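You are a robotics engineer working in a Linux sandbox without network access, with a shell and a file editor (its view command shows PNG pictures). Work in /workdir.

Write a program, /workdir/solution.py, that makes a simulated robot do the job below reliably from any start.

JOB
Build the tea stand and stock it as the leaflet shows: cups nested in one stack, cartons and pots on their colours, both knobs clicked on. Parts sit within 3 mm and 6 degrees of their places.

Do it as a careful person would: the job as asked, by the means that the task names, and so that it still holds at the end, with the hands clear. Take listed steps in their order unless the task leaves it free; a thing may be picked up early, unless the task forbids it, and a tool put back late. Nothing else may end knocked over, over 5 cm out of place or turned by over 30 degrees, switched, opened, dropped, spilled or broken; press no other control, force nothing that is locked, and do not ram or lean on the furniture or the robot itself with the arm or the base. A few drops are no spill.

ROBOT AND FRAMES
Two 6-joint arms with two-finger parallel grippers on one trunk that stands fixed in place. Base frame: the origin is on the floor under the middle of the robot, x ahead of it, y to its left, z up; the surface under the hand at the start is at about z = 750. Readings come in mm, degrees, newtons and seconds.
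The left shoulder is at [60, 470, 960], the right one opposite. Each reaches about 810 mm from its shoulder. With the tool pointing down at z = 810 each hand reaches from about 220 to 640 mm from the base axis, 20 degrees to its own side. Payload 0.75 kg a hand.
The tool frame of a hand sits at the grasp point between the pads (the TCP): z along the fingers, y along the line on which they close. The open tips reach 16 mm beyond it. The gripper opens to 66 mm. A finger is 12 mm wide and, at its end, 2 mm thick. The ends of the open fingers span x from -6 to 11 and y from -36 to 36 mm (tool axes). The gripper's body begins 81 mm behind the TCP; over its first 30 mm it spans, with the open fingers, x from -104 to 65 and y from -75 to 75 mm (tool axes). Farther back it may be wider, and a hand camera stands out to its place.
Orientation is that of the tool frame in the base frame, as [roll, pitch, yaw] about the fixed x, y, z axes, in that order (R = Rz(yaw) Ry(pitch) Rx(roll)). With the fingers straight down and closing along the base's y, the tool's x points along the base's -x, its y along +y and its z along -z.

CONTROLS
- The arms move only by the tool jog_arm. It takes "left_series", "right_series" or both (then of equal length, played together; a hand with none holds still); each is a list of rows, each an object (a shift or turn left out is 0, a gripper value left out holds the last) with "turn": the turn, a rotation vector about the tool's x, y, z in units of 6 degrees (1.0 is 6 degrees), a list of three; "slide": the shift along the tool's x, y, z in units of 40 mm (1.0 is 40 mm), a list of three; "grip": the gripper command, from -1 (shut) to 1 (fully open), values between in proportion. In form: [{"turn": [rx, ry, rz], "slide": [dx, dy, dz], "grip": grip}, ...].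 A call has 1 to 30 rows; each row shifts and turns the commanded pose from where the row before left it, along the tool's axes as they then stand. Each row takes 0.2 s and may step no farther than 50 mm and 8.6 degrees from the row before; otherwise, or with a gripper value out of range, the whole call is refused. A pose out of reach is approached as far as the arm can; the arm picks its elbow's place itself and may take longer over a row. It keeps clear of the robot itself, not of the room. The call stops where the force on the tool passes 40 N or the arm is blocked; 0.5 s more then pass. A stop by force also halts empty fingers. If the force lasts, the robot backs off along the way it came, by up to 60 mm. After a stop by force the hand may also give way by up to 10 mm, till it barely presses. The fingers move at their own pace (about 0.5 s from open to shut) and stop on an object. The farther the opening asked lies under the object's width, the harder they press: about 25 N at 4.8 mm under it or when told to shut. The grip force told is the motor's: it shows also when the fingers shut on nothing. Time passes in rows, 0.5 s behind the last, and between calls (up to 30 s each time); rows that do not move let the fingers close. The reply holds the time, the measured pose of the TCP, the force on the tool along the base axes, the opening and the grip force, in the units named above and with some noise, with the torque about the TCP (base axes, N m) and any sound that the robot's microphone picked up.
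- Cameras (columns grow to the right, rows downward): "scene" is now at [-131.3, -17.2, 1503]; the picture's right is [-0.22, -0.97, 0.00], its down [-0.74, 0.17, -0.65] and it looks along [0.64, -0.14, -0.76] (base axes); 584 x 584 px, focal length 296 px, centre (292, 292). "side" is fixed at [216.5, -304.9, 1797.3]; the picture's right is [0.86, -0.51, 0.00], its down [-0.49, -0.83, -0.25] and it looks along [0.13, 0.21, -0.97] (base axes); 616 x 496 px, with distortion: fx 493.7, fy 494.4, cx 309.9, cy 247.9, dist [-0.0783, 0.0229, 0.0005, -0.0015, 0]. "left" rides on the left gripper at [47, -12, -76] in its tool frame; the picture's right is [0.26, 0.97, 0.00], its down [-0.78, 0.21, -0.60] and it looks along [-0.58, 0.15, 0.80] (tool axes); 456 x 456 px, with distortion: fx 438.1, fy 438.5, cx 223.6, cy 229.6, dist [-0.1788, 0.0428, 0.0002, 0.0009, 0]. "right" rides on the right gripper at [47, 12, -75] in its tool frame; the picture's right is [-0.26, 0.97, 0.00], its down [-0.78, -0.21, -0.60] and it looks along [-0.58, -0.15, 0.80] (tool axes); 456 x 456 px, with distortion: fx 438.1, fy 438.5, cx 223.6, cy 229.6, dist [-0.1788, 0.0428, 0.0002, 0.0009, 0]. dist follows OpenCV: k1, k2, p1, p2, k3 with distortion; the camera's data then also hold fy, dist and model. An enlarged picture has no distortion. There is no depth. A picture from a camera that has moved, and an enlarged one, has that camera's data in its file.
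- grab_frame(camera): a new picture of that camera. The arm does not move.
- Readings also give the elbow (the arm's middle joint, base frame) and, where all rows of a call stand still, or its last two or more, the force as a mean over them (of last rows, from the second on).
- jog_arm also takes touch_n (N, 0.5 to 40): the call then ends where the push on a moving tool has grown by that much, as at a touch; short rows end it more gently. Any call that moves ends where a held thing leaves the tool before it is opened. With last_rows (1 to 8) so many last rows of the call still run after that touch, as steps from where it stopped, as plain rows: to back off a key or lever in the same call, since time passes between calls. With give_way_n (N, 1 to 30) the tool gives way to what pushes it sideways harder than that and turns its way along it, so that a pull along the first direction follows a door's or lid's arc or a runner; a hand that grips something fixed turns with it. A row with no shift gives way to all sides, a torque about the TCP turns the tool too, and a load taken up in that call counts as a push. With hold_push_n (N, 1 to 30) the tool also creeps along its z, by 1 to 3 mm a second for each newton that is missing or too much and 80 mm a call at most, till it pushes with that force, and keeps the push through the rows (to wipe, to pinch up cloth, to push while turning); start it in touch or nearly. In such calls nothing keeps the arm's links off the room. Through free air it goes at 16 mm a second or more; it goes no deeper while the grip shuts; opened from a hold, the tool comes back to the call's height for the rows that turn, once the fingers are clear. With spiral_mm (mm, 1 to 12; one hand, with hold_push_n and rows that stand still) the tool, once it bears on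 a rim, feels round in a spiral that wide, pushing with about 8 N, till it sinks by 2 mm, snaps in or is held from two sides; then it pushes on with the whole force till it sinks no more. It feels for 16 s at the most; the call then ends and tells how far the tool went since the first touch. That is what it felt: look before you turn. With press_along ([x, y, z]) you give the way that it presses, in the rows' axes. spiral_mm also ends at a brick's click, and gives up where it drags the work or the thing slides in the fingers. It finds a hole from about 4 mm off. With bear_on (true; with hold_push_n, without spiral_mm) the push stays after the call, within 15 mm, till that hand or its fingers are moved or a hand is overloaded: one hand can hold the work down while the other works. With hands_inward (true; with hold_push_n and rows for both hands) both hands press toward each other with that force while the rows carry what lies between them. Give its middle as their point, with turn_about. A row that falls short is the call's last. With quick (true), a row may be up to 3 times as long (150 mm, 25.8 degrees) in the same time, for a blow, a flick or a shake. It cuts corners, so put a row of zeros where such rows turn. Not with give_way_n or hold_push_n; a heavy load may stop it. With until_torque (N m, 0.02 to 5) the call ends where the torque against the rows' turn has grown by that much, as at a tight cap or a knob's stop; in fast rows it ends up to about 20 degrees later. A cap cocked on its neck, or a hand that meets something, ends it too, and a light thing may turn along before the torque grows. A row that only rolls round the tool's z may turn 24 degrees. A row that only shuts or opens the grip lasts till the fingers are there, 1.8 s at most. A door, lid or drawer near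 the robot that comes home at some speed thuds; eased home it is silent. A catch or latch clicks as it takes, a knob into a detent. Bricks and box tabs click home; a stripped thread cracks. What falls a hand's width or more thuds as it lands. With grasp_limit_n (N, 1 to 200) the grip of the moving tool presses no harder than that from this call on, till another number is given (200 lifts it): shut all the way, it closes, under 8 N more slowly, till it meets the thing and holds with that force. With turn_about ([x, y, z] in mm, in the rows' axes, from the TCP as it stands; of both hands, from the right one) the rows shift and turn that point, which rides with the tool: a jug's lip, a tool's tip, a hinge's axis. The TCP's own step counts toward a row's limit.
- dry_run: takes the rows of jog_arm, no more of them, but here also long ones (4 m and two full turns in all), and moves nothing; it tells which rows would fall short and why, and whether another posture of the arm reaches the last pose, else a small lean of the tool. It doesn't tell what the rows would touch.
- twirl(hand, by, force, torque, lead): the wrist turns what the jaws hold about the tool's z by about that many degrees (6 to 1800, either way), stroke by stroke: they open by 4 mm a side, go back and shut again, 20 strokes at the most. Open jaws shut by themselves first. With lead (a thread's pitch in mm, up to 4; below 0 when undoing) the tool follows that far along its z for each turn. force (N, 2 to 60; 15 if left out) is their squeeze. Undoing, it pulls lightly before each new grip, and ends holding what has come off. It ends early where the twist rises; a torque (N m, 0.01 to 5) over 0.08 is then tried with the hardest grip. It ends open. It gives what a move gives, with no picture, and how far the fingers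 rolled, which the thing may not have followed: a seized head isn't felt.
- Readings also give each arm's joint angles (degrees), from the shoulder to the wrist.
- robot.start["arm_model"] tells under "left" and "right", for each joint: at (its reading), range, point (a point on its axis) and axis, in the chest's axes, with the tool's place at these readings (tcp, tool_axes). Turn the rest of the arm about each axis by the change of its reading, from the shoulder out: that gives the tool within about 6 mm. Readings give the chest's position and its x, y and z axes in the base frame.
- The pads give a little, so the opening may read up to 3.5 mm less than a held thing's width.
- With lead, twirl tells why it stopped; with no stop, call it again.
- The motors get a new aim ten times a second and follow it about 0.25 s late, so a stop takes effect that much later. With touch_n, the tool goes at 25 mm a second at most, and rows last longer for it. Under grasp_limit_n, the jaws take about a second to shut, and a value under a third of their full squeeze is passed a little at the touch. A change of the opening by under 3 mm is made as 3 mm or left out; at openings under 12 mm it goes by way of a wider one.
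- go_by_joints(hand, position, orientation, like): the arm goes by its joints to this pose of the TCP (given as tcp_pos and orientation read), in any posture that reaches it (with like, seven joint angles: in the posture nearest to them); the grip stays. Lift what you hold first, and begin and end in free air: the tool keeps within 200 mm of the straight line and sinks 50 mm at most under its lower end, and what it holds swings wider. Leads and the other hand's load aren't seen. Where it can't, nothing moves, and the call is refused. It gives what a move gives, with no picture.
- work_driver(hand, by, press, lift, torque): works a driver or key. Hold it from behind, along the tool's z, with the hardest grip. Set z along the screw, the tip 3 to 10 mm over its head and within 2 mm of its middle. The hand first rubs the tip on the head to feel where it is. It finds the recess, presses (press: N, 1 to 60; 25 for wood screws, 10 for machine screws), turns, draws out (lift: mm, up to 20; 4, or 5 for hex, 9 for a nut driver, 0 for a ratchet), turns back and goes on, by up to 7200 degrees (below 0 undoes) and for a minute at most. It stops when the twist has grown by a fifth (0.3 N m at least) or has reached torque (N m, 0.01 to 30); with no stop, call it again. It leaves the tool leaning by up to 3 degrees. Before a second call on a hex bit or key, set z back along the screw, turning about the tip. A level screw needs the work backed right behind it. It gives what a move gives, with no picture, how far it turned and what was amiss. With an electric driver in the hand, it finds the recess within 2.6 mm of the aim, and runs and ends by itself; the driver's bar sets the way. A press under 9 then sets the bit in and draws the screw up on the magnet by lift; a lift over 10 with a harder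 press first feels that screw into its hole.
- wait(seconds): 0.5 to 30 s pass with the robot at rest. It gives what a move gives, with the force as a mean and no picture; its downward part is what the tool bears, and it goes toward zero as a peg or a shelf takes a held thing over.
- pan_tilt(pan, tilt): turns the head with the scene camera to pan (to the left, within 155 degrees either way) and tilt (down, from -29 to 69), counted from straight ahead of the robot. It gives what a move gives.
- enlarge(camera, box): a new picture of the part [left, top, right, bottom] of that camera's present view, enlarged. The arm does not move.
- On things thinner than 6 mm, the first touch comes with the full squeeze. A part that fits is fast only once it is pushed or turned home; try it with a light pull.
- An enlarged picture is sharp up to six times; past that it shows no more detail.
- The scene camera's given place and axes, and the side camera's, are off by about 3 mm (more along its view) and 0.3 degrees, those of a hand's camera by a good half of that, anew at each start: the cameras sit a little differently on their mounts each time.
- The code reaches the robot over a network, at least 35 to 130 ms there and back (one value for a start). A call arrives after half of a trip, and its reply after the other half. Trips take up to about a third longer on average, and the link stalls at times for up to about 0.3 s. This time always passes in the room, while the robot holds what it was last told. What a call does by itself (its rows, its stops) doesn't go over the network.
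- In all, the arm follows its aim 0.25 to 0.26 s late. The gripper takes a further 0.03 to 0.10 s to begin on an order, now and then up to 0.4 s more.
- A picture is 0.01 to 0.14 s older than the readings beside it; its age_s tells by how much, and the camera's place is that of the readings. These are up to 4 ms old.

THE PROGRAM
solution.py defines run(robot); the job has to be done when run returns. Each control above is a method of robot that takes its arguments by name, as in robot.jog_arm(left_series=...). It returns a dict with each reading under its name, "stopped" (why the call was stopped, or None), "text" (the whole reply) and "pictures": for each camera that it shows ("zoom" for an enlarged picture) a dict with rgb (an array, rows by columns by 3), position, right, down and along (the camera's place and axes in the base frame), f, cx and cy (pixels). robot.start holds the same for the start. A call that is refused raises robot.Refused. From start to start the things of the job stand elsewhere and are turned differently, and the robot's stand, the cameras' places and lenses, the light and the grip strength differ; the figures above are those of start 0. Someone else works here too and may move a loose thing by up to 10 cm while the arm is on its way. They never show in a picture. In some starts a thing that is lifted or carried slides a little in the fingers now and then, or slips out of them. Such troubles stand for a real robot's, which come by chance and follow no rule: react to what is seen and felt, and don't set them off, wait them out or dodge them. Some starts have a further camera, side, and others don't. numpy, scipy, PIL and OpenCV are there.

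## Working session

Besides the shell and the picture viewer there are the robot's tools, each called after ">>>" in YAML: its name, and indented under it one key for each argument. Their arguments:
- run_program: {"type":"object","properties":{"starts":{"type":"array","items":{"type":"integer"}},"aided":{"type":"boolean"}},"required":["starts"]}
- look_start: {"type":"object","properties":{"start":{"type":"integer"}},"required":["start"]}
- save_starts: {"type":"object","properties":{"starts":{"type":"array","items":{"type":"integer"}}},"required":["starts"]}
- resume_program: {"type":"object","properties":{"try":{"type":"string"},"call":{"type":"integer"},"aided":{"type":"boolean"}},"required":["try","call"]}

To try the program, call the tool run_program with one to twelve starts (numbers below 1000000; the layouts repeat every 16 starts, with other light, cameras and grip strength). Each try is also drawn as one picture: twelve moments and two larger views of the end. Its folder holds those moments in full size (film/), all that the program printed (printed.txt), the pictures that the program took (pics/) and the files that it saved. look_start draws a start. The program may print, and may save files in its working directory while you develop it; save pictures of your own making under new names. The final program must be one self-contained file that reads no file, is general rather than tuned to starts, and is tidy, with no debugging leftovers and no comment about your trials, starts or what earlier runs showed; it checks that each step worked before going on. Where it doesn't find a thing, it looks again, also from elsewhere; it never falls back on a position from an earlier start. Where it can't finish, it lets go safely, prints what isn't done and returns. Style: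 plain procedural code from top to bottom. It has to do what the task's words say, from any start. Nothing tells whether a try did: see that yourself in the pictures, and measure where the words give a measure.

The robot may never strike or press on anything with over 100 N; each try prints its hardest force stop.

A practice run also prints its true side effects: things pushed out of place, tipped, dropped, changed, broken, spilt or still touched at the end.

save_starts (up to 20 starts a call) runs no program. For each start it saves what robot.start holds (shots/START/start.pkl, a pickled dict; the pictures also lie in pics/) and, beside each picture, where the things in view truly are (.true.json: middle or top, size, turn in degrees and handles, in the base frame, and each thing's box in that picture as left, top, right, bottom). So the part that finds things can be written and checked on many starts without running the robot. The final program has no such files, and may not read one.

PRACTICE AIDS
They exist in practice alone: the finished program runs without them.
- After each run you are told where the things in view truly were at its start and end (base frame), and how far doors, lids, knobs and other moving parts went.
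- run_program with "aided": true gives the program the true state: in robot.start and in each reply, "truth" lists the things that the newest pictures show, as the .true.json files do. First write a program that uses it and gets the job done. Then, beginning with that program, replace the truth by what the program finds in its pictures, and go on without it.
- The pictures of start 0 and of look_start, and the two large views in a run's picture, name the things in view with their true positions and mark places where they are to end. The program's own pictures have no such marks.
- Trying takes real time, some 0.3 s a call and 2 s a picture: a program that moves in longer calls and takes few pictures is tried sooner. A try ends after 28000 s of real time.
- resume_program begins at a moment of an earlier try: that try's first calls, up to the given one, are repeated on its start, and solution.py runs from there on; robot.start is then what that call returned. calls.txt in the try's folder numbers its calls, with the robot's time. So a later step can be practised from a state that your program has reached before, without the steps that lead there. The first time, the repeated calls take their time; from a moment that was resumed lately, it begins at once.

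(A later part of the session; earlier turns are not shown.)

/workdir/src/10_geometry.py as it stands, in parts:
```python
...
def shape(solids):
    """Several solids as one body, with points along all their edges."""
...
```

>>> run_program:
  starts: [90,83,87,91,94,101,108,98,97,89,93,100]

```text
start 90: the program ran to its end; ended at 1575 s after 1554 calls; force stops 0; side effects: none; picture: runs/052_start90/film.png
truly, at the start (base frame, mm): stand base middle [534.0, -90.0, 768.0], turned -90.0 degrees; long wall middle [441.0, -90.0, 783.0], turned -90.0 degrees; long wall middle [388.0, -90.0, 783.0], turned -90.0 degrees; short divider middle [585.0, -295.0, 788.0], turned -90.0 degrees; short divider middle [585.0, -335.0, 788.0], turned -90.0 degrees; tall end panel middle [585.0, -375.0, 833.0], turned -90.0 degrees; tall end panel middle [585.0, -415.0, 833.0], turned -90.0 degrees; top rail middle [637.0, -90.0, 776.0], turned -90.0 degrees; small tea cup middle [371.0, 228.0, 786.0], turned -56.0 degrees; small tea cup middle [503.0, 225.0, 786.0], turned -90.0 degrees; small tea cup middle [602.0, 193.0, 786.0], turned -73.0 degrees; small tea cup middle [398.0, 132.0, 786.0], turned -90.0 degrees; small tea cup middle [493.0, 132.0, 786.0], turned -90.0 degrees; tea carton middle [450.0, -380.0, 794.0], turned 90.0 degrees; tea carton middle [387.0, -416.0, 794.0], turned 8.0 degrees; tea carton middle [463.0, -295.0, 794.0], turned -90.0 degrees
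truly, at the end (base frame, mm): stand base middle [534.0, -90.0, 768.0], turned -90.0 degrees; long wall middle [576.0, -90.0, 801.0], turned -90.0 degrees; long wall middle [492.0, -90.0, 801.0], turned -90.0 degrees; short divider middle [534.0, -45.0, 814.0], turned -90.0 degrees; short divider middle [534.0, -134.0, 814.0], turned -90.0 degrees; tall end panel middle [534.0, 45.0, 859.0], turned -90.0 degrees; tall end panel middle [534.0, -225.0, 859.0], turned -90.0 degrees; top rail middle [533.0, -90.0, 921.0], turned -90.0 degrees; small tea cup middle [535.0, 0.0, 817.0], turned 180.0 degrees; small tea cup middle [535.0, 0.0, 843.0], turned 162.0 degrees; small tea cup middle [535.0, 0.0, 804.0], turned -72.0 degrees; small tea cup middle [535.0, 0.0, 830.0], turned 180.0 degrees; small tea cup middle [535.0, 0.0, 857.0], turned -19.0 degrees; tea carton middle [535.0, -63.0, 812.0], turned 90.0 degrees; tea carton middle [533.0, -89.0, 812.0], turned -90.0 degrees; tea carton middle [535.0, -116.0, 812.0], turned 90.0 degrees

start 83: the program ran to its end; ended at 1857 s after 1680 calls; force stops 0; side effects: none; picture: runs/052_start83/film.png
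truly, at the start (base frame, mm): stand base middle [471.0, 13.0, 768.0], turned -89.0 degrees; long wall middle [378.0, 13.0, 783.0], turned -89.0 degrees; long wall middle [325.0, 12.0, 783.0], turned -89.0 degrees; short divider middle [524.0, -191.0, 788.0], turned -89.0 degrees; short divider middle [524.0, -231.0, 788.0], turned -89.0 degrees; tall end panel middle [524.0, -271.0, 833.0], turned -89.0 degrees; tall end panel middle [525.0, -311.0, 833.0], turned -89.0 degrees; top rail middle [574.0, 14.0, 776.0], turned -89.0 degrees; small tea cup middle [337.0, 327.0, 786.0], turned -89.0 degrees; small tea cup middle [437.0, 328.0, 786.0], turned -89.0 degrees; small tea cup middle [539.0, 340.0, 786.0], turned 78.0 degrees; small tea cup middle [333.0, 234.0, 786.0], turned -89.0 degrees; small tea cup middle [428.0, 235.0, 786.0], turned -89.0 degrees; tea carton middle [420.0, -241.0, 794.0], turned 98.0 degrees; tea carton middle [417.0, -323.0, 794.0], turned 116.0 degrees; tea carton middle [402.0, -192.0, 794.0], turned -89.0 degrees
truly, at the end (base frame, mm): stand base middle [470.0, 14.0, 768.0], turned -89.0 degrees; long wall middle [428.0, 13.0, 801.0], turned -89.0 degrees; long wall middle [512.0, 14.0, 801.0], turned -89.0 degrees; short divider middle [470.0, 59.0, 814.0], turned -89.0 degrees; short divider middle [470.0, -31.0, 814.0], turned -89.0 degrees; tall end panel middle [469.0, 149.0, 859.0], turned 90.0 degrees; tall end panel middle [471.0, -121.0, 859.0], turned -90.0 degrees; top rail middle [469.0, 14.0, 921.0], turned 90.0 degrees; small tea cup middle [470.0, 103.0, 843.0], turned -91.0 degrees; small tea cup middle [470.0, 103.0, 817.0], turned -127.0 degrees; small tea cup middle [470.0, 103.0, 804.0], turned 71.0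 degrees; small tea cup middle [470.0, 103.0, 857.0], turned -91.0 degrees; small tea cup middle [470.0, 103.0, 830.0], turned -91.0 degrees; tea carton middle [471.0, 41.0, 812.0], turned -90.0 degrees; tea carton middle [470.0, 13.0, 812.0], turned -89.0 degrees; tea carton middle [471.0, -13.0, 812.0], turned -89.0 degrees

start 87: the program ran to its end; ended at 1857 s after 1655 calls; force stops 0; side effects: none; picture: runs/052_start87/film.png
truly, at the start (base frame, mm): stand base middle [484.0, -40.0, 768.0], turned -90.0 degrees; long wall middle [391.0, -40.0, 783.0], turned -90.0 degrees; long wall middle [338.0, -40.0, 783.0], turned -90.0 degrees; short divider middle [535.0, -245.0, 788.0], turned -90.0 degrees; short divider middle [535.0, -285.0, 788.0], turned -90.0 degrees; tall end panel middle [535.0, -325.0, 833.0], turned -90.0 degrees; tall end panel middle [535.0, -365.0, 833.0], turned -90.0 degrees; top rail middle [587.0, -40.0, 776.0], turned -90.0 degrees; small tea cup middle [376.0, 288.0, 786.0], turned 56.0 degrees; small tea cup middle [475.0, 276.0, 786.0], turned 80.0 degrees; small tea cup middle [571.0, 280.0, 786.0], turned 129.0 degrees; small tea cup middle [323.0, 154.0, 786.0], turned 1.0 degrees; small tea cup middle [443.0, 182.0, 786.0], turned -90.0 degrees; tea carton middle [413.0, -305.0, 794.0], turned -90.0 degrees; tea carton middle [413.0, -365.0, 794.0], turned -90.0 degrees; tea carton middle [413.0, -245.0, 794.0], turned -90.0 degrees
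truly, at the end (base frame, mm): stand base middle [484.0, -40.0, 768.0], turned -90.0 degrees; long wall middle [442.0, -39.0, 801.0], turned -90.0 degrees; long wall middle [526.0, -39.0, 801.0], turned -90.0 degrees; short divider middle [484.0, 5.0, 814.0], turned -90.0 degrees; short divider middle [484.0, -85.0, 814.0], turned -90.0 degrees; tall end panel middle [484.0, 96.0, 860.0], turned 90.0 degrees; tall end panel middle [484.0, -174.0, 859.0], turned -90.0 degrees; top rail middle [484.0, -39.0, 921.0], turned -90.0 degrees; small tea cup middle [484.0, 50.0, 857.0], turned 71.0 degrees; small tea cup middle [484.0, 50.0, 830.0], turned -19.0 degrees; small tea cup middle [484.0, 50.0, 804.0], turned 143.0 degrees; small tea cup middle [484.0, 50.0, 843.0], turned -73.0 degrees; small tea cup middle [484.0, 50.0, 817.0], turned -145.0 degrees; tea carton middle [485.0, -12.0, 812.0], turned -90.0 degrees; tea carton middle [484.0, -39.0, 812.0], turned 90.0 degrees; tea carton middle [485.0, -66.0, 812.0], turned 90.0 degrees

start 91: the program ran to its end; ended at 1717 s after 1658 calls; force stops 0; side effects: none; picture: runs/052_start91/film.png
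truly, at the start (base frame, mm): stand base middle [484.0, 60.0, 768.0], turned -90.0 degrees; long wall middle [391.0, 60.0, 783.0], turned -90.0 degrees; long wall middle [338.0, 60.0, 783.0], turned -90.0 degrees; short divider middle [535.0, -145.0, 788.0], turned -90.0 degrees; short divider middle [535.0, -185.0, 788.0], turned -90.0 degrees; tall end panel middle [535.0, -225.0, 833.0], turned -90.0 degrees; tall end panel middle [535.0, -265.0, 833.0], turned -90.0 degrees; top rail middle [587.0, 60.0, 776.0], turned -90.0 degrees; small tea cup middle [353.0, 375.0, 786.0], turned -90.0 degrees; small tea cup middle [445.0, 401.0, 786.0], turned -87.0 degrees; small tea cup middle [565.0, 354.0, 786.0], turned 74.0 degrees; small tea cup middle [348.0, 282.0, 786.0], turned -90.0 degrees; small tea cup middle [443.0, 282.0, 786.0], turned -90.0 degrees; tea carton middle [413.0, -205.0, 794.0], turned -90.0 degrees; tea carton middle [413.0, -265.0, 794.0], turned -90.0 degrees; tea carton middle [413.0, -145.0, 794.0], turned -90.0 degrees
truly, at the end (base frame, mm): stand base middle [484.0, 60.0, 768.0], turned -90.0 degrees; long wall middle [442.0, 60.0, 801.0], turned -90.0 degrees; long wall middle [526.0, 60.0, 801.0], turned -90.0 degrees; short divider middle [484.0, 105.0, 814.0], turned 90.0 degrees; short divider middle [484.0, 15.0, 814.0], turned -90.0 degrees; tall end panel middle [484.0, 195.0, 859.0], turned 90.0 degrees; tall end panel middle [483.0, -75.0, 859.0], turned -90.0 degrees; top rail middle [484.0, 61.0, 921.0], turned 90.0 degrees; small tea cup middle [484.0, 150.0, 843.0], turned -127.0 degrees; small tea cup middle [484.0, 150.0, 817.0], turned -127.0 degrees; small tea cup middle [484.0, 150.0, 804.0], turned 71.0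 degrees; small tea cup middle [484.0, 150.0, 857.0], turned -109.0 degrees; small tea cup middle [484.0, 150.0, 830.0], turned -109.0 degrees; tea carton middle [483.0, 88.0, 812.0], turned -90.0 degrees; tea carton middle [485.0, 60.0, 812.0], turned -91.0 degrees; tea carton middle [485.0, 34.0, 812.0], turned -90.0 degrees

start 94: the program ran to its end; ended at 1655 s after 1539 calls; force stops 0; side effects: none; picture: runs/052_start94/film.png
truly, at the start (base frame, mm): stand base middle [465.0, -92.0, 768.0], turned -91.0 degrees; long wall middle [372.0, -90.0, 783.0], turned -91.0 degrees; long wall middle [319.0, -90.0, 783.0], turned -91.0 degrees; short divider middle [513.0, -297.0, 788.0], turned -91.0 degrees; short divider middle [512.0, -337.0, 788.0], turned -91.0 degrees; tall end panel middle [511.0, -377.0, 833.0], turned -91.0 degrees; tall end panel middle [511.0, -417.0, 833.0], turned -91.0 degrees; top rail middle [568.0, -93.0, 776.0], turned -91.0 degrees; small tea cup middle [338.0, 225.0, 786.0], turned -91.0 degrees; small tea cup middle [438.0, 224.0, 786.0], turned -91.0 degrees; small tea cup middle [538.0, 222.0, 786.0], turned -91.0 degrees; small tea cup middle [332.0, 132.0, 786.0], turned -91.0 degrees; small tea cup middle [427.0, 131.0, 786.0], turned -91.0 degrees; tea carton middle [390.0, -356.0, 794.0], turned -91.0 degrees; tea carton middle [414.0, -423.0, 794.0], turned -168.0 degrees; tea carton middle [391.0, -296.0, 794.0], turned -91.0 degrees
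truly, at the end (base frame, mm): stand base middle [465.0, -92.0, 768.0], turned -91.0 degrees; long wall middle [423.0, -91.0, 801.0], turned -91.0 degrees; long wall middle [507.0, -92.0, 801.0], turned -91.0 degrees; short divider middle [465.0, -46.0, 814.0], turned -91.0 degrees; short divider middle [464.0, -136.0, 814.0], turned -91.0 degrees; tall end panel middle [467.0, 43.0, 859.0], turned -91.0 degrees; tall end panel middle [463.0, -227.0, 859.0], turned -91.0 degrees; top rail middle [465.0, -91.0, 921.0], turned -91.0 degrees; small tea cup middle [466.0, -1.0, 857.0], turned -128.0 degrees; small tea cup middle [466.0, -1.0, 817.0], turned -92.0 degrees; small tea cup middle [466.0, -1.0, 804.0], turned -74.0 degrees; small tea cup middle [466.0, -1.0, 843.0], turned 142.0 degrees; small tea cup middle [466.0, -1.0, 830.0], turned -56.0 degrees; tea carton middle [464.0, -65.0, 812.0], turned -91.0 degrees; tea carton middle [465.0, -91.0, 812.0], turned -92.0 degrees; tea carton middle [464.0, -119.0, 812.0], turned 89.0 degrees

start 101: the program ran to its end; ended at 1560 s after 1528 calls; force stops 0; side effects: none; picture: runs/052_start101/film.png
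truly, at the start (base frame, mm): stand base middle [516.0, -138.0, 768.0], turned -91.0 degrees; long wall middle [423.0, -135.0, 783.0], turned -91.0 degrees; long wall middle [370.0, -134.0, 783.0], turned -91.0 degrees; short divider middle [562.0, -344.0, 788.0], turned -91.0 degrees; short divider middle [561.0, -384.0, 788.0], turned -91.0 degrees; tall end panel middle [560.0, -424.0, 833.0], turned -91.0 degrees; tall end panel middle [559.0, -464.0, 833.0], turned -91.0 degrees; top rail middle [619.0, -140.0, 776.0], turned -91.0 degrees; small tea cup middle [412.0, 204.0, 786.0], turned 165.0 degrees; small tea cup middle [493.0, 178.0, 786.0], turned -91.0 degrees; small tea cup middle [607.0, 189.0, 786.0], turned 53.0 degrees; small tea cup middle [363.0, 84.0, 786.0], turned 170.0 degrees; small tea cup middle [470.0, 79.0, 786.0], turned 51.0 degrees; tea carton middle [438.0, -401.0, 794.0], turned -91.0 degrees; tea carton middle [437.0, -461.0, 794.0], turned -91.0 degrees; tea carton middle [440.0, -341.0, 794.0], turned -91.0 degrees
truly, at the end (base frame, mm): stand base middle [516.0, -138.0, 768.0], turned -91.0 degrees; long wall middle [474.0, -137.0, 801.0], turned -92.0 degrees; long wall middle [558.0, -139.0, 801.0], turned -92.0 degrees; short divider middle [517.0, -93.0, 814.0], turned -91.0 degrees; short divider middle [514.0, -183.0, 814.0], turned -91.0 degrees; tall end panel middle [519.0, -3.0, 860.0], turned -91.0 degrees; tall end panel middle [512.0, -273.0, 859.0], turned -91.0 degrees; top rail middle [516.0, -137.0, 921.0], turned -91.0 degrees; small tea cup middle [519.0, -48.0, 845.0], turned 30.0 degrees; small tea cup middle [519.0, -48.0, 858.0], turned -24.0 degrees; small tea cup middle [519.0, -48.0, 830.0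], turned 64.0 degrees; small tea cup middle [519.0, -48.0, 804.0], turned 118.0 degrees; small tea cup middle [519.0, -48.0, 817.0], turned 10.0 degrees; tea carton middle [516.0, -110.0, 812.0], turned 89.0 degrees; tea carton middle [515.0, -138.0, 812.0], turned -91.0 degrees; tea carton middle [514.0, -165.0, 812.0], turned 89.0 degrees

start 108: the program ran to its end; ended at 2271 s after 2101 calls; force stops 0; side effects: none; picture: runs/052_start108/film.png
truly, at the start (base frame, mm): stand base middle [533.0, -56.0, 768.0], turned 91.0 degrees; long wall middle [441.0, -40.0, 783.0], turned -90.0 degrees; long wall middle [388.0, -40.0, 783.0], turned -90.0 degrees; short divider middle [585.0, -245.0, 788.0], turned -90.0 degrees; short divider middle [585.0, -285.0, 788.0], turned -90.0 degrees; tall end panel middle [585.0, -325.0, 833.0], turned -90.0 degrees; tall end panel middle [585.0, -365.0, 833.0], turned -90.0 degrees; top rail middle [637.0, -40.0, 776.0], turned -90.0 degrees; small tea cup middle [383.0, 273.0, 786.0], turned 52.0 degrees; small tea cup middle [519.0, 282.0, 786.0], turned -166.0 degrees; small tea cup middle [618.0, 263.0, 786.0], turned -81.0 degrees; small tea cup middle [389.0, 174.0, 786.0], turned 5.0 degrees; small tea cup middle [481.0, 162.0, 786.0], turned 16.0 degrees; tea carton middle [326.0, -68.0, 789.0], turned -5.0 degrees; tea carton middle [469.0, -301.0, 794.0], turned -118.0 degrees; tea carton middle [463.0, -245.0, 794.0], turned -90.0 degrees
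truly, at the end (base frame, mm): stand base middle [533.0, -56.0, 768.0], turned 91.0 degrees; long wall middle [490.0, -57.0, 801.0], turned -89.0 degrees; long wall middle [574.0, -56.0, 801.0], turned -89.0 degrees; short divider middle [532.0, -12.0, 814.0], turned -89.0 degrees; short divider middle [533.0, -102.0, 814.0], turned -89.0 degrees; tall end panel middle [531.0, 78.0, 860.0], turned 91.0 degrees; tall end panel middle [534.0, -192.0, 859.0], turned -89.0 degrees; top rail middle [532.0, -56.0, 921.0], turned -89.0 degrees; small tea cup middle [534.0, -146.0, 830.0], turned 19.0 degrees; small tea cup middle [534.0, -146.0, 843.0], turned -179.0 degrees; small tea cup middle [534.0, -146.0, 857.0], turned -125.0 degrees; small tea cup middle [534.0, -146.0, 804.0], turned -53.0 degrees; small tea cup middle [534.0, -146.0, 817.0], turned 1.0 degrees; tea carton middle [532.0, -83.0, 812.0], turned 91.0 degrees; tea carton middle [532.0, -56.0, 812.0], turned 90.0 degrees; tea carton middle [531.0, -29.0, 812.0], turned 91.0 degrees

start 98: the program ran to its end; ended at 1642 s after 1539 calls; force stops 0; side effects: none; picture: runs/052_start98/film.png
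truly, at the start (base frame, mm): stand base middle [481.0, -142.0, 768.0], turned -90.0 degrees; long wall middle [388.0, -142.0, 783.0], turned -90.0 degrees; long wall middle [335.0, -142.0, 783.0], turned -90.0 degrees; short divider middle [533.0, -347.0, 788.0], turned -90.0 degrees; short divider middle [533.0, -387.0, 788.0], turned -90.0 degrees; tall end panel middle [534.0, -427.0, 833.0], turned -90.0 degrees; tall end panel middle [534.0, -467.0, 833.0], turned -90.0 degrees; top rail middle [584.0, -141.0, 776.0], turned -90.0 degrees; small tea cup middle [319.0, 178.0, 786.0], turned 171.0 degrees; small tea cup middle [450.0, 200.0, 786.0], turned 152.0 degrees; small tea cup middle [542.0, 196.0, 786.0], turned 6.0 degrees; small tea cup middle [345.0, 80.0, 786.0], turned -90.0 degrees; small tea cup middle [440.0, 80.0, 786.0], turned -90.0 degrees; tea carton middle [336.0, -462.0, 794.0], turned 58.0 degrees; tea carton middle [350.0, -526.0, 789.0], turned -91.0 degrees; tea carton middle [411.0, -347.0, 794.0], turned -90.0 degrees
truly, at the end (base frame, mm): stand base middle [481.0, -142.0, 768.0], turned -90.0 degrees; long wall middle [439.0, -142.0, 801.0], turned -90.0 degrees; long wall middle [523.0, -142.0, 801.0], turned -90.0 degrees; short divider middle [481.0, -97.0, 814.0], turned -90.0 degrees; short divider middle [481.0, -187.0, 814.0], turned -90.0 degrees; tall end panel middle [481.0, -7.0, 860.0], turned -90.0 degrees; tall end panel middle [482.0, -276.0, 860.0], turned -90.0 degrees; top rail middle [481.0, -142.0, 921.0], turned -90.0 degrees; small tea cup middle [482.0, -53.0, 817.0], turned 37.0 degrees; small tea cup middle [482.0, -53.0, 830.0], turned 19.0 degrees; small tea cup middle [482.0, -53.0, 860.0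], turned 59.0 degrees; small tea cup middle [482.0, -53.0, 804.0], turned -143.0 degrees; small tea cup middle [482.0, -53.0, 844.0], turned -108.0 degrees; tea carton middle [481.0, -115.0, 812.0], turned 91.0 degrees; tea carton middle [481.0, -143.0, 812.0], turned 90.0 degrees; tea carton middle [481.0, -169.0, 812.0], turned 90.0 degrees

start 97: the program ran to its end; ended at 2389 s after 2203 calls; force stops 0; side effects: none; picture: runs/052_start97/film.png
truly, at the start (base frame, mm): stand base middle [566.0, -49.0, 768.0], turned -89.0 degrees; long wall middle [473.0, -50.0, 783.0], turned -89.0 degrees; long wall middle [420.0, -51.0, 783.0], turned -89.0 degrees; short divider middle [620.0, -253.0, 788.0], turned -89.0 degrees; short divider middle [620.0, -293.0, 788.0], turned -89.0 degrees; tall end panel middle [620.0, -333.0, 833.0], turned -89.0 degrees; tall end panel middle [621.0, -373.0, 833.0], turned -89.0 degrees; top rail middle [669.0, -48.0, 776.0], turned -89.0 degrees; small tea cup middle [432.0, 265.0, 786.0], turned -89.0 degrees; small tea cup middle [534.0, 293.0, 786.0], turned -93.0 degrees; small tea cup middle [653.0, 290.0, 786.0], turned 34.0 degrees; small tea cup middle [428.0, 172.0, 786.0], turned -89.0 degrees; small tea cup middle [523.0, 173.0, 786.0], turned -89.0 degrees; tea carton middle [513.0, -317.0, 794.0], turned -26.0 degrees; tea carton middle [499.0, -375.0, 794.0], turned -89.0 degrees; tea carton middle [498.0, -255.0, 794.0], turned -89.0 degrees
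truly, at the end (base frame, mm): stand base middle [567.0, -49.0, 768.0], turned -89.0 degrees; long wall middle [525.0, -49.0, 801.0], turned -89.0 degrees; long wall middle [609.0, -48.0, 801.0], turned -89.0 degrees; short divider middle [566.0, -4.0, 814.0], turned -89.0 degrees; short divider middle [567.0, -93.0, 814.0], turned -89.0 degrees; tall end panel middle [564.0, 87.0, 860.0], turned 91.0 degrees; tall end panel middle [569.0, -184.0, 859.0], turned -89.0 degrees; top rail middle [566.0, -48.0, 921.0], turned -89.0 degrees; small tea cup middle [565.0, 41.0, 843.0], turned 127.0 degrees; small tea cup middle [565.0, 41.0, 857.0], turned 163.0 degrees; small tea cup middle [565.0, 41.0, 830.0], turned -17.0 degrees; small tea cup middle [565.0, 41.0, 817.0], turned 145.0 degrees; small tea cup middle [565.0, 41.0, 804.0], turned -89.0 degrees; tea carton middle [566.0, -22.0, 812.0], turned 92.0 degrees; tea carton middle [568.0, -48.0, 812.0], turned 91.0 degrees; tea carton middle [568.0, -75.0, 812.0], turned 91.0 degrees

start 89: the program ran to its end; ended at 1843 s after 1710 calls; force stops 0; side effects: none; picture: runs/052_start89/film.png
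truly, at the start (base frame, mm): stand base middle [484.0, 37.0, 768.0], turned -90.0 degrees; long wall middle [391.0, 37.0, 783.0], turned -90.0 degrees; long wall middle [338.0, 37.0, 783.0], turned -90.0 degrees; short divider middle [535.0, -168.0, 788.0], turned -90.0 degrees; short divider middle [535.0, -208.0, 788.0], turned -90.0 degrees; tall end panel middle [535.0, -248.0, 833.0], turned -90.0 degrees; tall end panel middle [535.0, -288.0, 833.0], turned -90.0 degrees; top rail middle [587.0, 37.0, 776.0], turned -90.0 degrees; small tea cup middle [328.0, 368.0, 786.0], turned 17.0 degrees; small tea cup middle [453.0, 352.0, 786.0], turned -90.0 degrees; small tea cup middle [553.0, 352.0, 786.0], turned -90.0 degrees; small tea cup middle [348.0, 259.0, 786.0], turned -90.0 degrees; small tea cup middle [443.0, 259.0, 786.0], turned -90.0 degrees; tea carton middle [413.0, -228.0, 794.0], turned -90.0 degrees; tea carton middle [413.0, -288.0, 794.0], turned -90.0 degrees; tea carton middle [434.0, -173.0, 794.0], turned -72.0 degrees
truly, at the end (base frame, mm): stand base middle [484.0, 38.0, 768.0], turned -90.0 degrees; long wall middle [442.0, 38.0, 801.0], turned 90.0 degrees; long wall middle [526.0, 38.0, 801.0], turned -90.0 degrees; short divider middle [484.0, 83.0, 814.0], turned 90.0 degrees; short divider middle [484.0, -7.0, 814.0], turned -90.0 degrees; tall end panel middle [484.0, 173.0, 859.0], turned 90.0 degrees; tall end panel middle [483.0, -97.0, 859.0], turned -90.0 degrees; top rail middle [484.0, 38.0, 921.0], turned -90.0 degrees; small tea cup middle [483.0, 127.0, 857.0], turned -20.0 degrees; small tea cup middle [483.0, 127.0, 817.0], turned -129.0 degrees; small tea cup middle [483.0, 127.0, 804.0], turned -93.0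 degrees; small tea cup middle [483.0, 127.0, 843.0], turned -111.0 degrees; small tea cup middle [483.0, 127.0, 830.0], turned -111.0 degrees; tea carton middle [483.0, 66.0, 812.0], turned -90.0 degrees; tea carton middle [484.0, 38.0, 812.0], turned -90.0 degrees; tea carton middle [483.0, 11.0, 812.0], turned 89.0 degrees

start 93: the program ran to its end; ended at 1698 s after 1684 calls; force stops 0; side effects: none; picture: runs/052_start93/film.png
truly, at the start (base frame, mm): stand base middle [534.0, -32.0, 768.0], turned -90.0 degrees; long wall middle [441.0, -32.0, 783.0], turned -90.0 degrees; long wall middle [388.0, -32.0, 783.0], turned -90.0 degrees; short divider middle [585.0, -237.0, 788.0], turned -90.0 degrees; short divider middle [585.0, -277.0, 788.0], turned -90.0 degrees; tall end panel middle [585.0, -317.0, 833.0], turned -90.0 degrees; tall end panel middle [585.0, -357.0, 833.0], turned -90.0 degrees; top rail middle [637.0, -32.0, 776.0], turned -90.0 degrees; small tea cup middle [376.0, 274.0, 786.0], turned -123.0 degrees; small tea cup middle [503.0, 283.0, 786.0], turned -90.0 degrees; small tea cup middle [603.0, 283.0, 786.0], turned -90.0 degrees; small tea cup middle [398.0, 190.0, 786.0], turned -90.0 degrees; small tea cup middle [493.0, 190.0, 786.0], turned -90.0 degrees; tea carton middle [502.0, -302.0, 794.0], turned -180.0 degrees; tea carton middle [463.0, -357.0, 794.0], turned -90.0 degrees; tea carton middle [429.0, -249.0, 794.0], turned -167.0 degrees
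truly, at the end (base frame, mm): stand base middle [534.0, -32.0, 768.0], turned -90.0 degrees; long wall middle [492.0, -32.0, 801.0], turned -90.0 degrees; long wall middle [576.0, -32.0, 801.0], turned -90.0 degrees; short divider middle [534.0, 13.0, 814.0], turned -90.0 degrees; short divider middle [533.0, -77.0, 814.0], turned -90.0 degrees; tall end panel middle [534.0, 103.0, 860.0], turned 90.0 degrees; tall end panel middle [533.0, -167.0, 860.0], turned -90.0 degrees; top rail middle [533.0, -31.0, 921.0], turned 90.0 degrees; small tea cup middle [533.0, 58.0, 857.0], turned 89.0 degrees; small tea cup middle [533.0, 58.0, 817.0], turned 17.0 degrees; small tea cup middle [533.0, 58.0, 804.0], turned -91.0 degrees; small tea cup middle [533.0, 58.0, 830.0], turned 143.0 degrees; small tea cup middle [533.0, 58.0, 843.0], turned -127.0 degrees; tea carton middle [535.0, -5.0, 812.0], turned -90.0 degrees; tea carton middle [533.0, -33.0, 812.0], turned -90.0 degrees; tea carton middle [534.0, -59.0, 812.0], turned 90.0 degrees

start 100: the program ran to its end; ended at 2193 s after 2089 calls; force stops 0; side effects: none; picture: runs/052_start100/film.png
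truly, at the start (base frame, mm): stand base middle [534.0, 10.0, 768.0], turned -90.0 degrees; long wall middle [441.0, 10.0, 783.0], turned -90.0 degrees; long wall middle [388.0, 10.0, 783.0], turned -90.0 degrees; short divider middle [585.0, -195.0, 788.0], turned -90.0 degrees; short divider middle [585.0, -235.0, 788.0], turned -90.0 degrees; tall end panel middle [585.0, -275.0, 833.0], turned -90.0 degrees; tall end panel middle [585.0, -315.0, 833.0], turned -90.0 degrees; top rail middle [637.0, 10.0, 776.0], turned -90.0 degrees; small tea cup middle [403.0, 325.0, 786.0], turned -90.0 degrees; small tea cup middle [503.0, 325.0, 786.0], turned -90.0 degrees; small tea cup middle [632.0, 348.0, 786.0], turned -171.0 degrees; small tea cup middle [412.0, 218.0, 786.0], turned 105.0 degrees; small tea cup middle [493.0, 232.0, 786.0], turned -90.0 degrees; tea carton middle [463.0, -255.0, 794.0], turned -90.0 degrees; tea carton middle [479.0, -322.0, 794.0], turned 141.0 degrees; tea carton middle [482.0, -192.0, 794.0], turned 135.0 degrees
truly, at the end (base frame, mm): stand base middle [532.0, 11.0, 768.0], turned -90.0 degrees; long wall middle [490.0, 12.0, 801.0], turned -90.0 degrees; long wall middle [574.0, 12.0, 801.0], turned -90.0 degrees; short divider middle [532.0, 57.0, 814.0], turned -90.0 degrees; short divider middle [532.0, -33.0, 814.0], turned -90.0 degrees; tall end panel middle [533.0, 147.0, 860.0], turned 90.0 degrees; tall end panel middle [533.0, -123.0, 859.0], turned -90.0 degrees; top rail middle [533.0, 12.0, 921.0], turned -90.0 degrees; small tea cup middle [533.0, 101.0, 843.0], turned 179.0 degrees; small tea cup middle [533.0, 101.0, 817.0], turned -73.0 degrees; small tea cup middle [533.0, 101.0, 857.0], turned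 107.0 degrees; small tea cup middle [533.0, 101.0, 804.0], turned 125.0 degrees; small tea cup middle [533.0, 101.0, 830.0], turned -163.0 degrees; tea carton middle [533.0, 38.0, 812.0], turned 90.0 degrees; tea carton middle [532.0, 12.0, 812.0], turned 90.0 degrees; tea carton middle [532.0, -16.0, 812.0], turned 91.0 degrees
```

```bash
cd /workdir; for d in runs/052_*; do echo "$d: $(cat $d/printed.txt | head -5)"; grep -ci "snap" $d/calls.txt; done; cat tmp/mp.py; ls runs/052_start90 runs/052_start90/film; ls runs/052_start90/pics | sort -n | tail -8; head -5 runs/052_start90/calls.txt
```

```text
runs/052_start100: 
0
runs/052_start101: 
0
runs/052_start108: 
0
runs/052_start83: 
0
runs/052_start87: 
0
runs/052_start89: 
0
runs/052_start90: 
0
runs/052_start91: 
0
runs/052_start93: 
0
runs/052_start94: 
0
runs/052_start97: 
0
runs/052_start98: 
0
import cv2,numpy as np,sys,glob
# usage: mp.py run call call ... (each: first picture at or after that call)
run=glob.glob('/workdir/runs/%s'%sys.argv[1].replace('_','_start'))[0]
fs={int(f.split('/')[-1].split('_')[0]):f for f in glob.glob(run+'/pics/*.png')}
A=[]
for c in map(int,sys.argv[2:]):
    k=min(k for k in fs if k>=c); im=cv2.imread(fs[k]).astype(np.float32)
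    im=(255*np.clip(im*230/np.percentile(im,98)/255,0,1)**.85).astype(np.uint8)
    im=cv2.resize(im,(400,400),interpolation=cv2.INTER_AREA); cv2.putText(im,fs[k].split('/')[-1][:-4],(5,18),0,.6,(0,255,255),2); A.append(im)
while len(A)%4: A.append(0*A[0])
cv2.imwrite('/workdir/tmp/a.jpg',np.vstack([np.hstack(A[i:i+4]) for i in range(0,len(A),4)]))
runs/052_start90:
calls.txt
film
film.png
pics
printed.txt
solution.py

runs/052_start90/film:
00_0s.png
01_41s.png
02_110s.png
03_163s.png
04_262s.png
05_360s.png
06_554s.png
07_759s.png
08_935s.png
09_1091s.png
10_1350s.png
11_1575s.png
1611_left.json
1611_left.png
1612_zoom.json
1612_zoom.png
1613_zoom.json
1613_zoom.png
1614_zoom.json
1614_zoom.png
1 6.9 s jog_arm
2 11.1 s jog_arm
3 11.2 s grab_frame
4 11.2 s enlarge
5 11.3 s enlarge
```

```bash
cd /workdir; cat > tmp/ends.py <<'PY'
import cv2,numpy as np,sys,glob
# usage: ends.py out k run...
out,k=sys.argv[1],int(sys.argv[2]); A=[]
for r in sys.argv[3:]:
    run='/workdir/runs/%s'%r.replace('_','_start')
    fs=sorted(glob.glob(run+'/pics/*.png'),key=lambda f:int(f.split('/')[-1].split('_')[0]))
    im=cv2.imread(fs[k]).astype(np.float32)
    im=(255*np.clip(im*230/np.percentile(im,98)/255,0,1)**.85).astype(np.uint8)
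    s=520/max(im.shape[:2]); im=cv2.resize(im,None,fx=s,fy=s,interpolation=cv2.INTER_AREA)
    c=np.zeros((520,520,3),np.uint8); c[:im.shape[0],:im.shape[1]]=im[:520,:520]
    cv2.putText(c,r,(5,18),0,.6,(0,255,255),2); A.append(c)
while len(A)%3: A.append(0*A[0])
cv2.imwrite('/workdir/tmp/'+out,np.vstack([np.hstack(A[i:i+3]) for i in range(0,len(A),3)]))
PY
python tmp/ends.py a.jpg -3 052_90 052_83 052_87 052_91 052_94 052_101; python tmp/ends.py b.jpg -3 052_108 052_98 052_97 052_89 052_93 052_100
```

```text
(no output)
```

View /workdir/tmp/a.jpg

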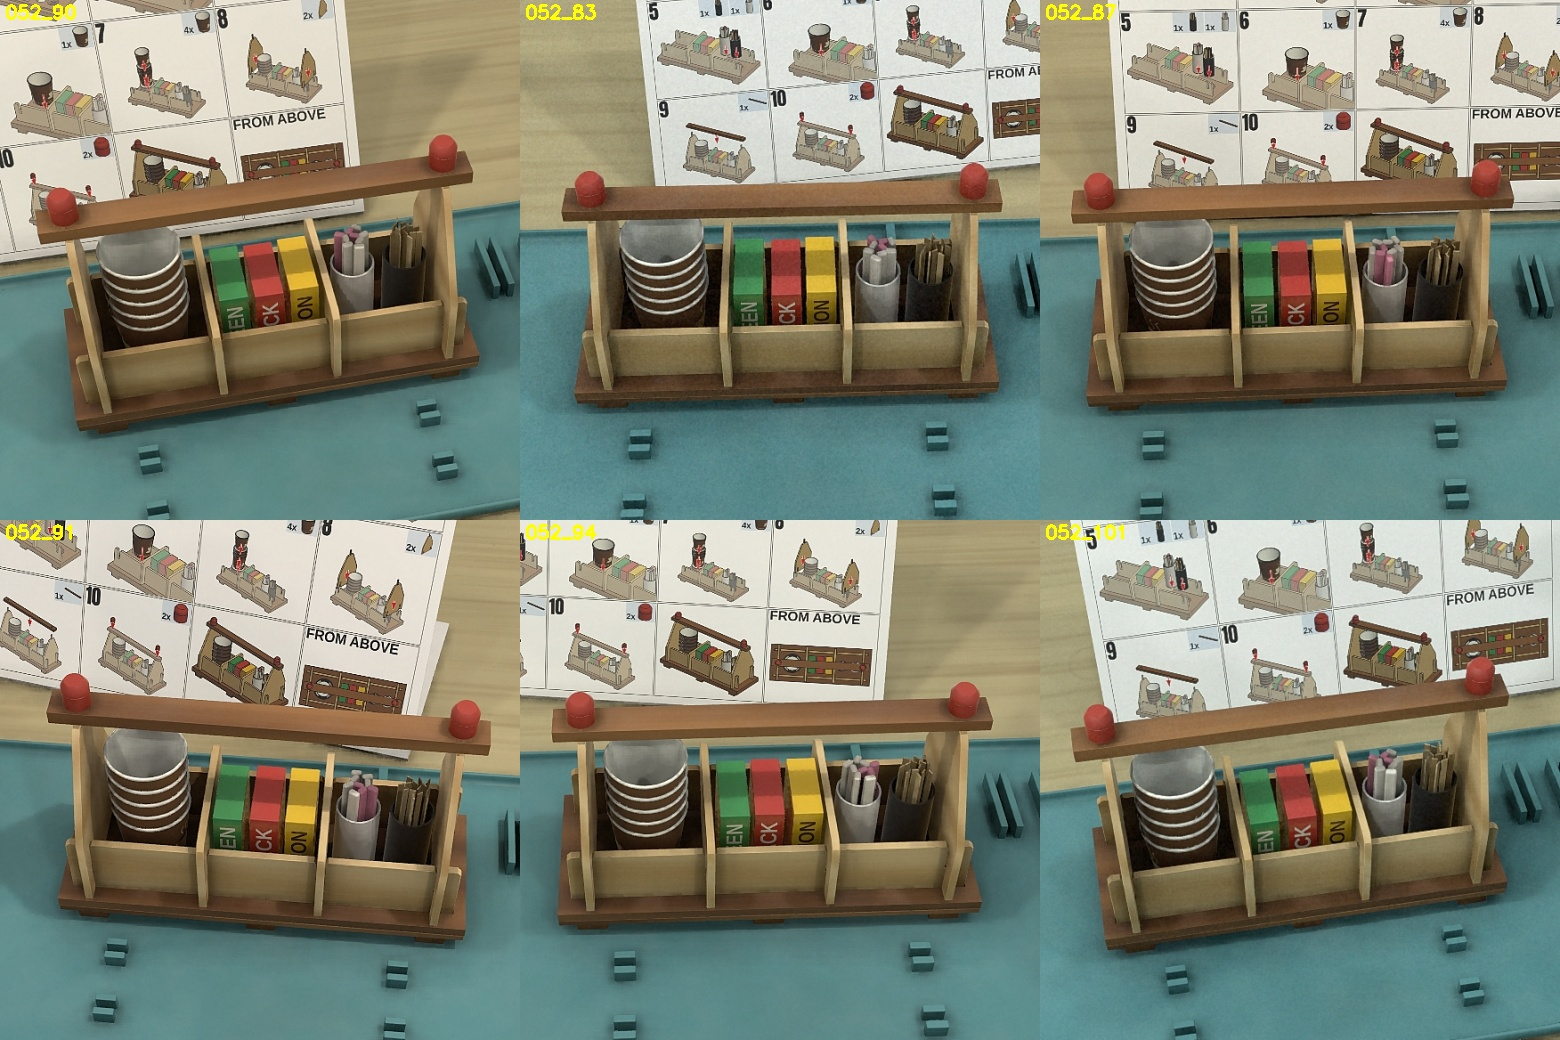

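View /workdir/tmp/b.jpg

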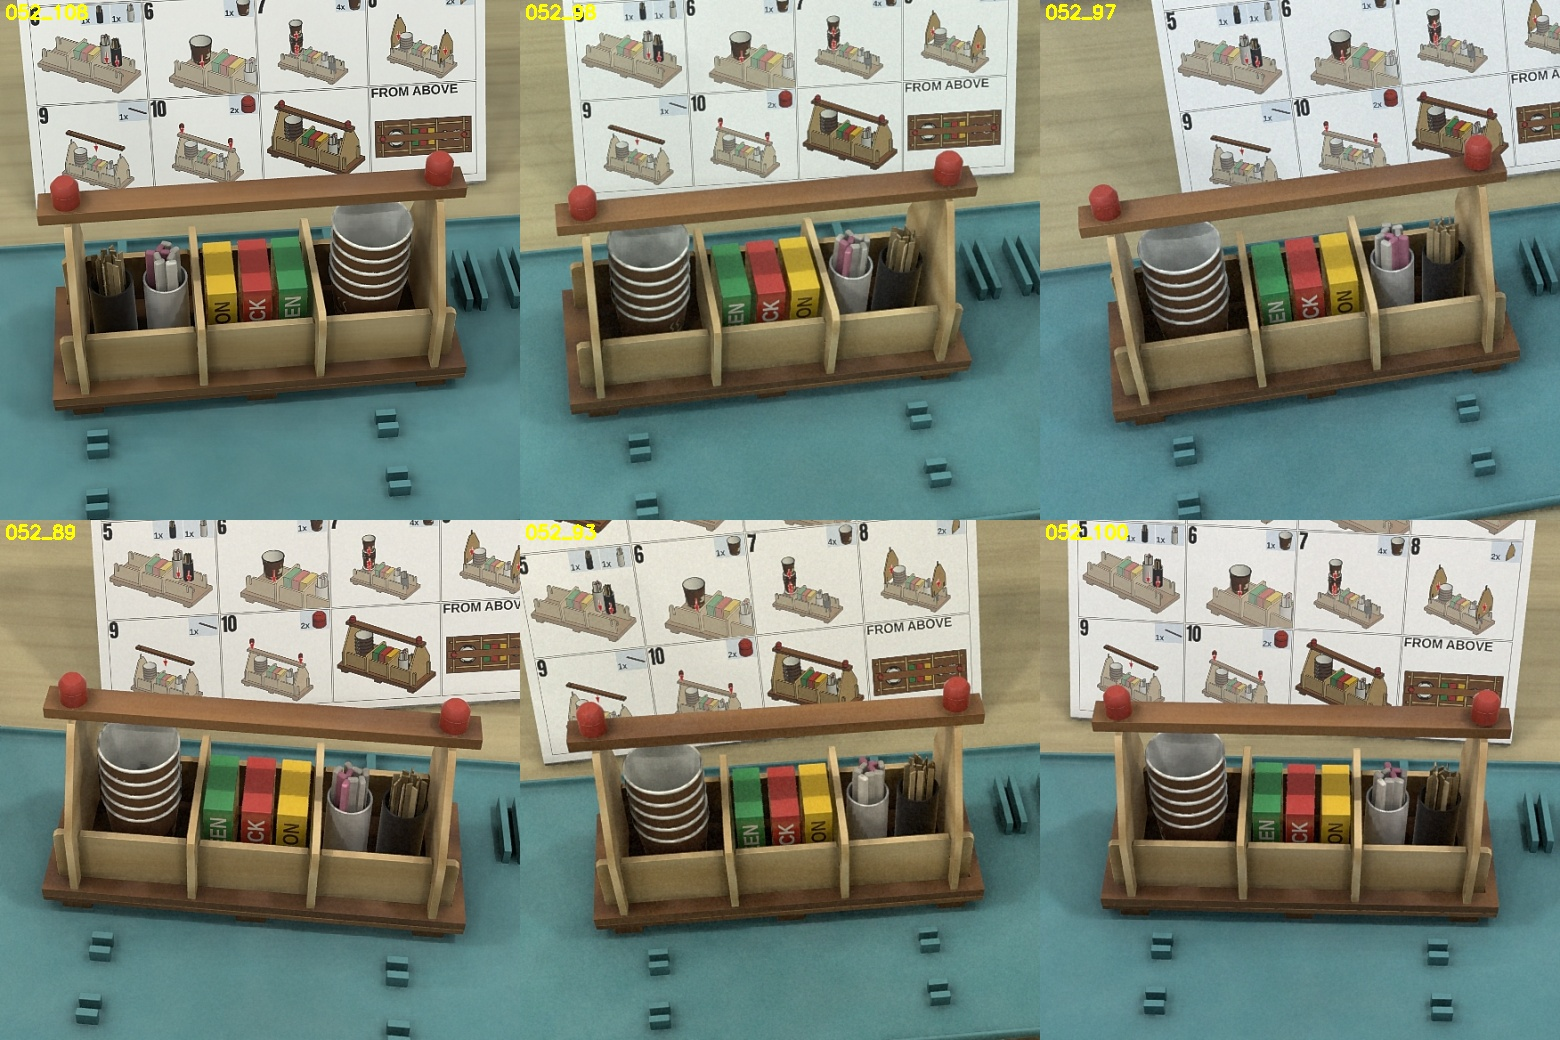

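```bash
cd /workdir; cat > tmp/meas.py <<'PY'
import numpy as np
# base (x,y,yaw); walls; dividers; panels; rail; cups; cartons  -- true end places as told by the run
D={
90:((534,-90,-90),[(576,-90,801),(492,-90,801)],[(534,-45,814),(534,-134,814)],[(534,45,859),(534,-225,859)],[(533,-90,921)],[(535,0,z) for z in (804,817,830,843,857)],[(535,-63,812),(533,-89,812),(535,-116,812)]),
83:((470,14,-89),[(428,13,801),(512,14,801)],[(470,59,814),(470,-31,814)],[(469,149,859),(471,-121,859)],[(469,14,921)],[(470,103,z) for z in (804,817,830,843,857)],[(471,41,812),(470,13,812),(471,-13,812)]),
87:((484,-40,-90),[(442,-39,801),(526,-39,801)],[(484,5,814),(484,-85,814)],[(484,96,860),(484,-174,859)],[(484,-39,921)],[(484,50,z) for z in (804,817,830,843,857)],[(485,-12,812),(484,-39,812),(485,-66,812)]),
91:((484,60,-90),[(442,60,801),(526,60,801)],[(484,105,814),(484,15,814)],[(484,195,859),(483,-75,859)],[(484,61,921)],[(484,150,z) for z in (804,817,830,843,857)],[(483,88,812),(485,60,812),(485,34,812)]),
94:((465,-92,-91),[(423,-91,801),(507,-92,801)],[(465,-46,814),(464,-136,814)],[(467,43,859),(463,-227,859)],[(465,-91,921)],[(466,-1,z) for z in (804,817,830,843,857)],[(464,-65,812),(465,-91,812),(464,-119,812)]),
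101:((516,-138,-91.4),[(474,-137,801),(558,-139,801)],[(517,-93,814),(514,-183,814)],[(519,-3,860),(512,-273,859)],[(516,-137,921)],[(519,-48,z) for z in (804,817,830,845,858)],[(516,-110,812),(515,-138,812),(514,-165,812)]),
108:((533,-56,91),[(490,-57,801),(574,-56,801)],[(532,-12,814),(533,-102,814)],[(531,78,860),(534,-192,859)],[(532,-56,921)],[(534,-146,z) for z in (804,817,830,843,857)],[(532,-83,812),(532,-56,812),(531,-29,812)]),
98:((481,-142,-90),[(439,-142,801),(523,-142,801)],[(481,-97,814),(481,-187,814)],[(481,-7,860),(482,-276,860)],[(481,-142,921)],[(482,-53,z) for z in (804,817,830,844,860)],[(481,-115,812),(481,-143,812),(481,-169,812)]),
97:((567,-49,-89),[(525,-49,801),(609,-48,801)],[(566,-4,814),(567,-93,814)],[(564,87,860),(569,-184,859)],[(566,-48,921)],[(565,41,z) for z in (804,817,830,843,857)],[(566,-22,812),(568,-48,812),(568,-75,812)]),
89:((484,38,-90),[(442,38,801),(526,38,801)],[(484,83,814),(484,-7,814)],[(484,173,859),(483,-97,859)],[(484,38,921)],[(483,127,z) for z in (804,817,830,843,857)],[(483,66,812),(484,38,812),(483,11,812)]),
93:((534,-32,-90),[(492,-32,801),(576,-32,801)],[(534,13,814),(533,-77,814)],[(534,103,860),(533,-167,860)],[(533,-31,921)],[(533,58,z) for z in (804,817,830,843,857)],[(535,-5,812),(533,-33,812),(534,-59,812)]),
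100:((532,11,-90),[(490,12,801),(574,12,801)],[(532,57,814),(532,-33,814)],[(533,147,860),(533,-123,859)],[(533,12,921)],[(533,101,z) for z in (804,817,830,843,857)],[(533,38,812),(532,12,812),(532,-16,812)]),
}
N=dict(wall=[(0,42,801),(0,-42,801)],div=[(45,0,814),(-45,0,814)],panel=[(135,0,859.5),(-135,0,859.5)],rail=[(0,0,921)],cup=[(-90,0,803.9+13.2*i) for i in range(5)],carton=[(-27,0,812),(0,0,812),(27,0,812)])
for k,(b,*G) in D.items():
    c,s=np.cos(np.radians(b[2])),np.sin(np.radians(b[2])); out=[]
    for (n,nom),g in zip(N.items(),G):
        P=np.array([(b[0]+c*x-s*y,b[1]+s*x+c*y,z) for x,y,z in nom])
        out.append('%s %.1f'%(n,max(np.linalg.norm(P-p,axis=1).min() for p in g)))
    print(k,' '.join(out))
PY
python tmp/meas.py; cmp solution.py runs/052_start100/solution.py && echo same; grep -n -i "open(\|import \|debug\|trial\|start [0-9]\|pickle\|truth\|TODO" solution.py; for d in runs/052_*; do echo $d $(awk '{print $4}' $d/calls.txt | sort | uniq -c | tr '\n' ' '); done
```

```text
90 wall 0.0 div 1.0 panel 0.5 rail 1.0 cup 1.1 carton 1.4
83 wall 0.7 div 0.8 panel 1.4 rail 1.0 cup 1.9 carton 1.5
87 wall 1.0 div 0.0 panel 1.1 rail 1.0 cup 0.5 carton 1.4
91 wall 0.0 div 0.0 panel 1.1 rail 1.0 cup 0.5 carton 1.4
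94 wall 0.7 div 1.3 panel 0.6 rail 1.0 cup 1.3 carton 1.5
101 wall 0.0 div 0.9 panel 0.9 rail 1.0 cup 1.7 carton 1.3
108 wall 1.2 div 1.3 panel 1.8 rail 1.0 cup 0.8 carton 1.5
98 wall 0.0 div 0.0 panel 1.5 rail 0.0 cup 3.6 carton 1.0
97 wall 0.7 div 1.3 panel 1.3 rail 1.4 cup 0.7 carton 1.4
89 wall 0.0 div 0.0 panel 1.1 rail 0.0 cup 1.5 carton 1.4
93 wall 0.0 div 1.0 panel 1.1 rail 1.4 cup 1.1 carton 1.4
100 wall 1.0 div 1.0 panel 1.5 rail 1.4 cup 1.1 carton 1.0
same
2:import itertools
4:import cv2
5:import numpy as np
6:from numpy.linalg import norm
7:from scipy.spatial import ConvexHull
641:        trials = np.repeat(leaders, count // len(leaders), axis=0)
642:        trials = np.vstack([leaders, trials + random.normal(size=trials.shape) * jitter])
643:        score = -0.004 * sum(len(slope) for slope in J) * (trials ** 2).sum(1)
645:            moved = group["pixels"][some] + np.einsum("nij,hj->hni", slope, trials)
650:        leaders = trials[np.argsort(-score)[:8]]
runs/052_start100 417 enlarge 237 grab_frame 1435 jog_arm
runs/052_start101 320 enlarge 173 grab_frame 1035 jog_arm
runs/052_start108 422 enlarge 233 grab_frame 1446 jog_arm
runs/052_start83 345 enlarge 190 grab_frame 1145 jog_arm
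runs/052_start87 339 enlarge 193 grab_frame 1123 jog_arm
runs/052_start89 347 enlarge 198 grab_frame 1165 jog_arm
runs/052_start90 316 enlarge 174 grab_frame 1064 jog_arm
runs/052_start91 346 enlarge 194 grab_frame 1118 jog_arm
runs/052_start93 342 enlarge 189 grab_frame 1153 jog_arm
runs/052_start94 320 enlarge 176 grab_frame 1043 jog_arm
runs/052_start97 461 enlarge 254 grab_frame 1488 jog_arm
runs/052_start98 315 enlarge 177 grab_frame 1047 jog_arm
```

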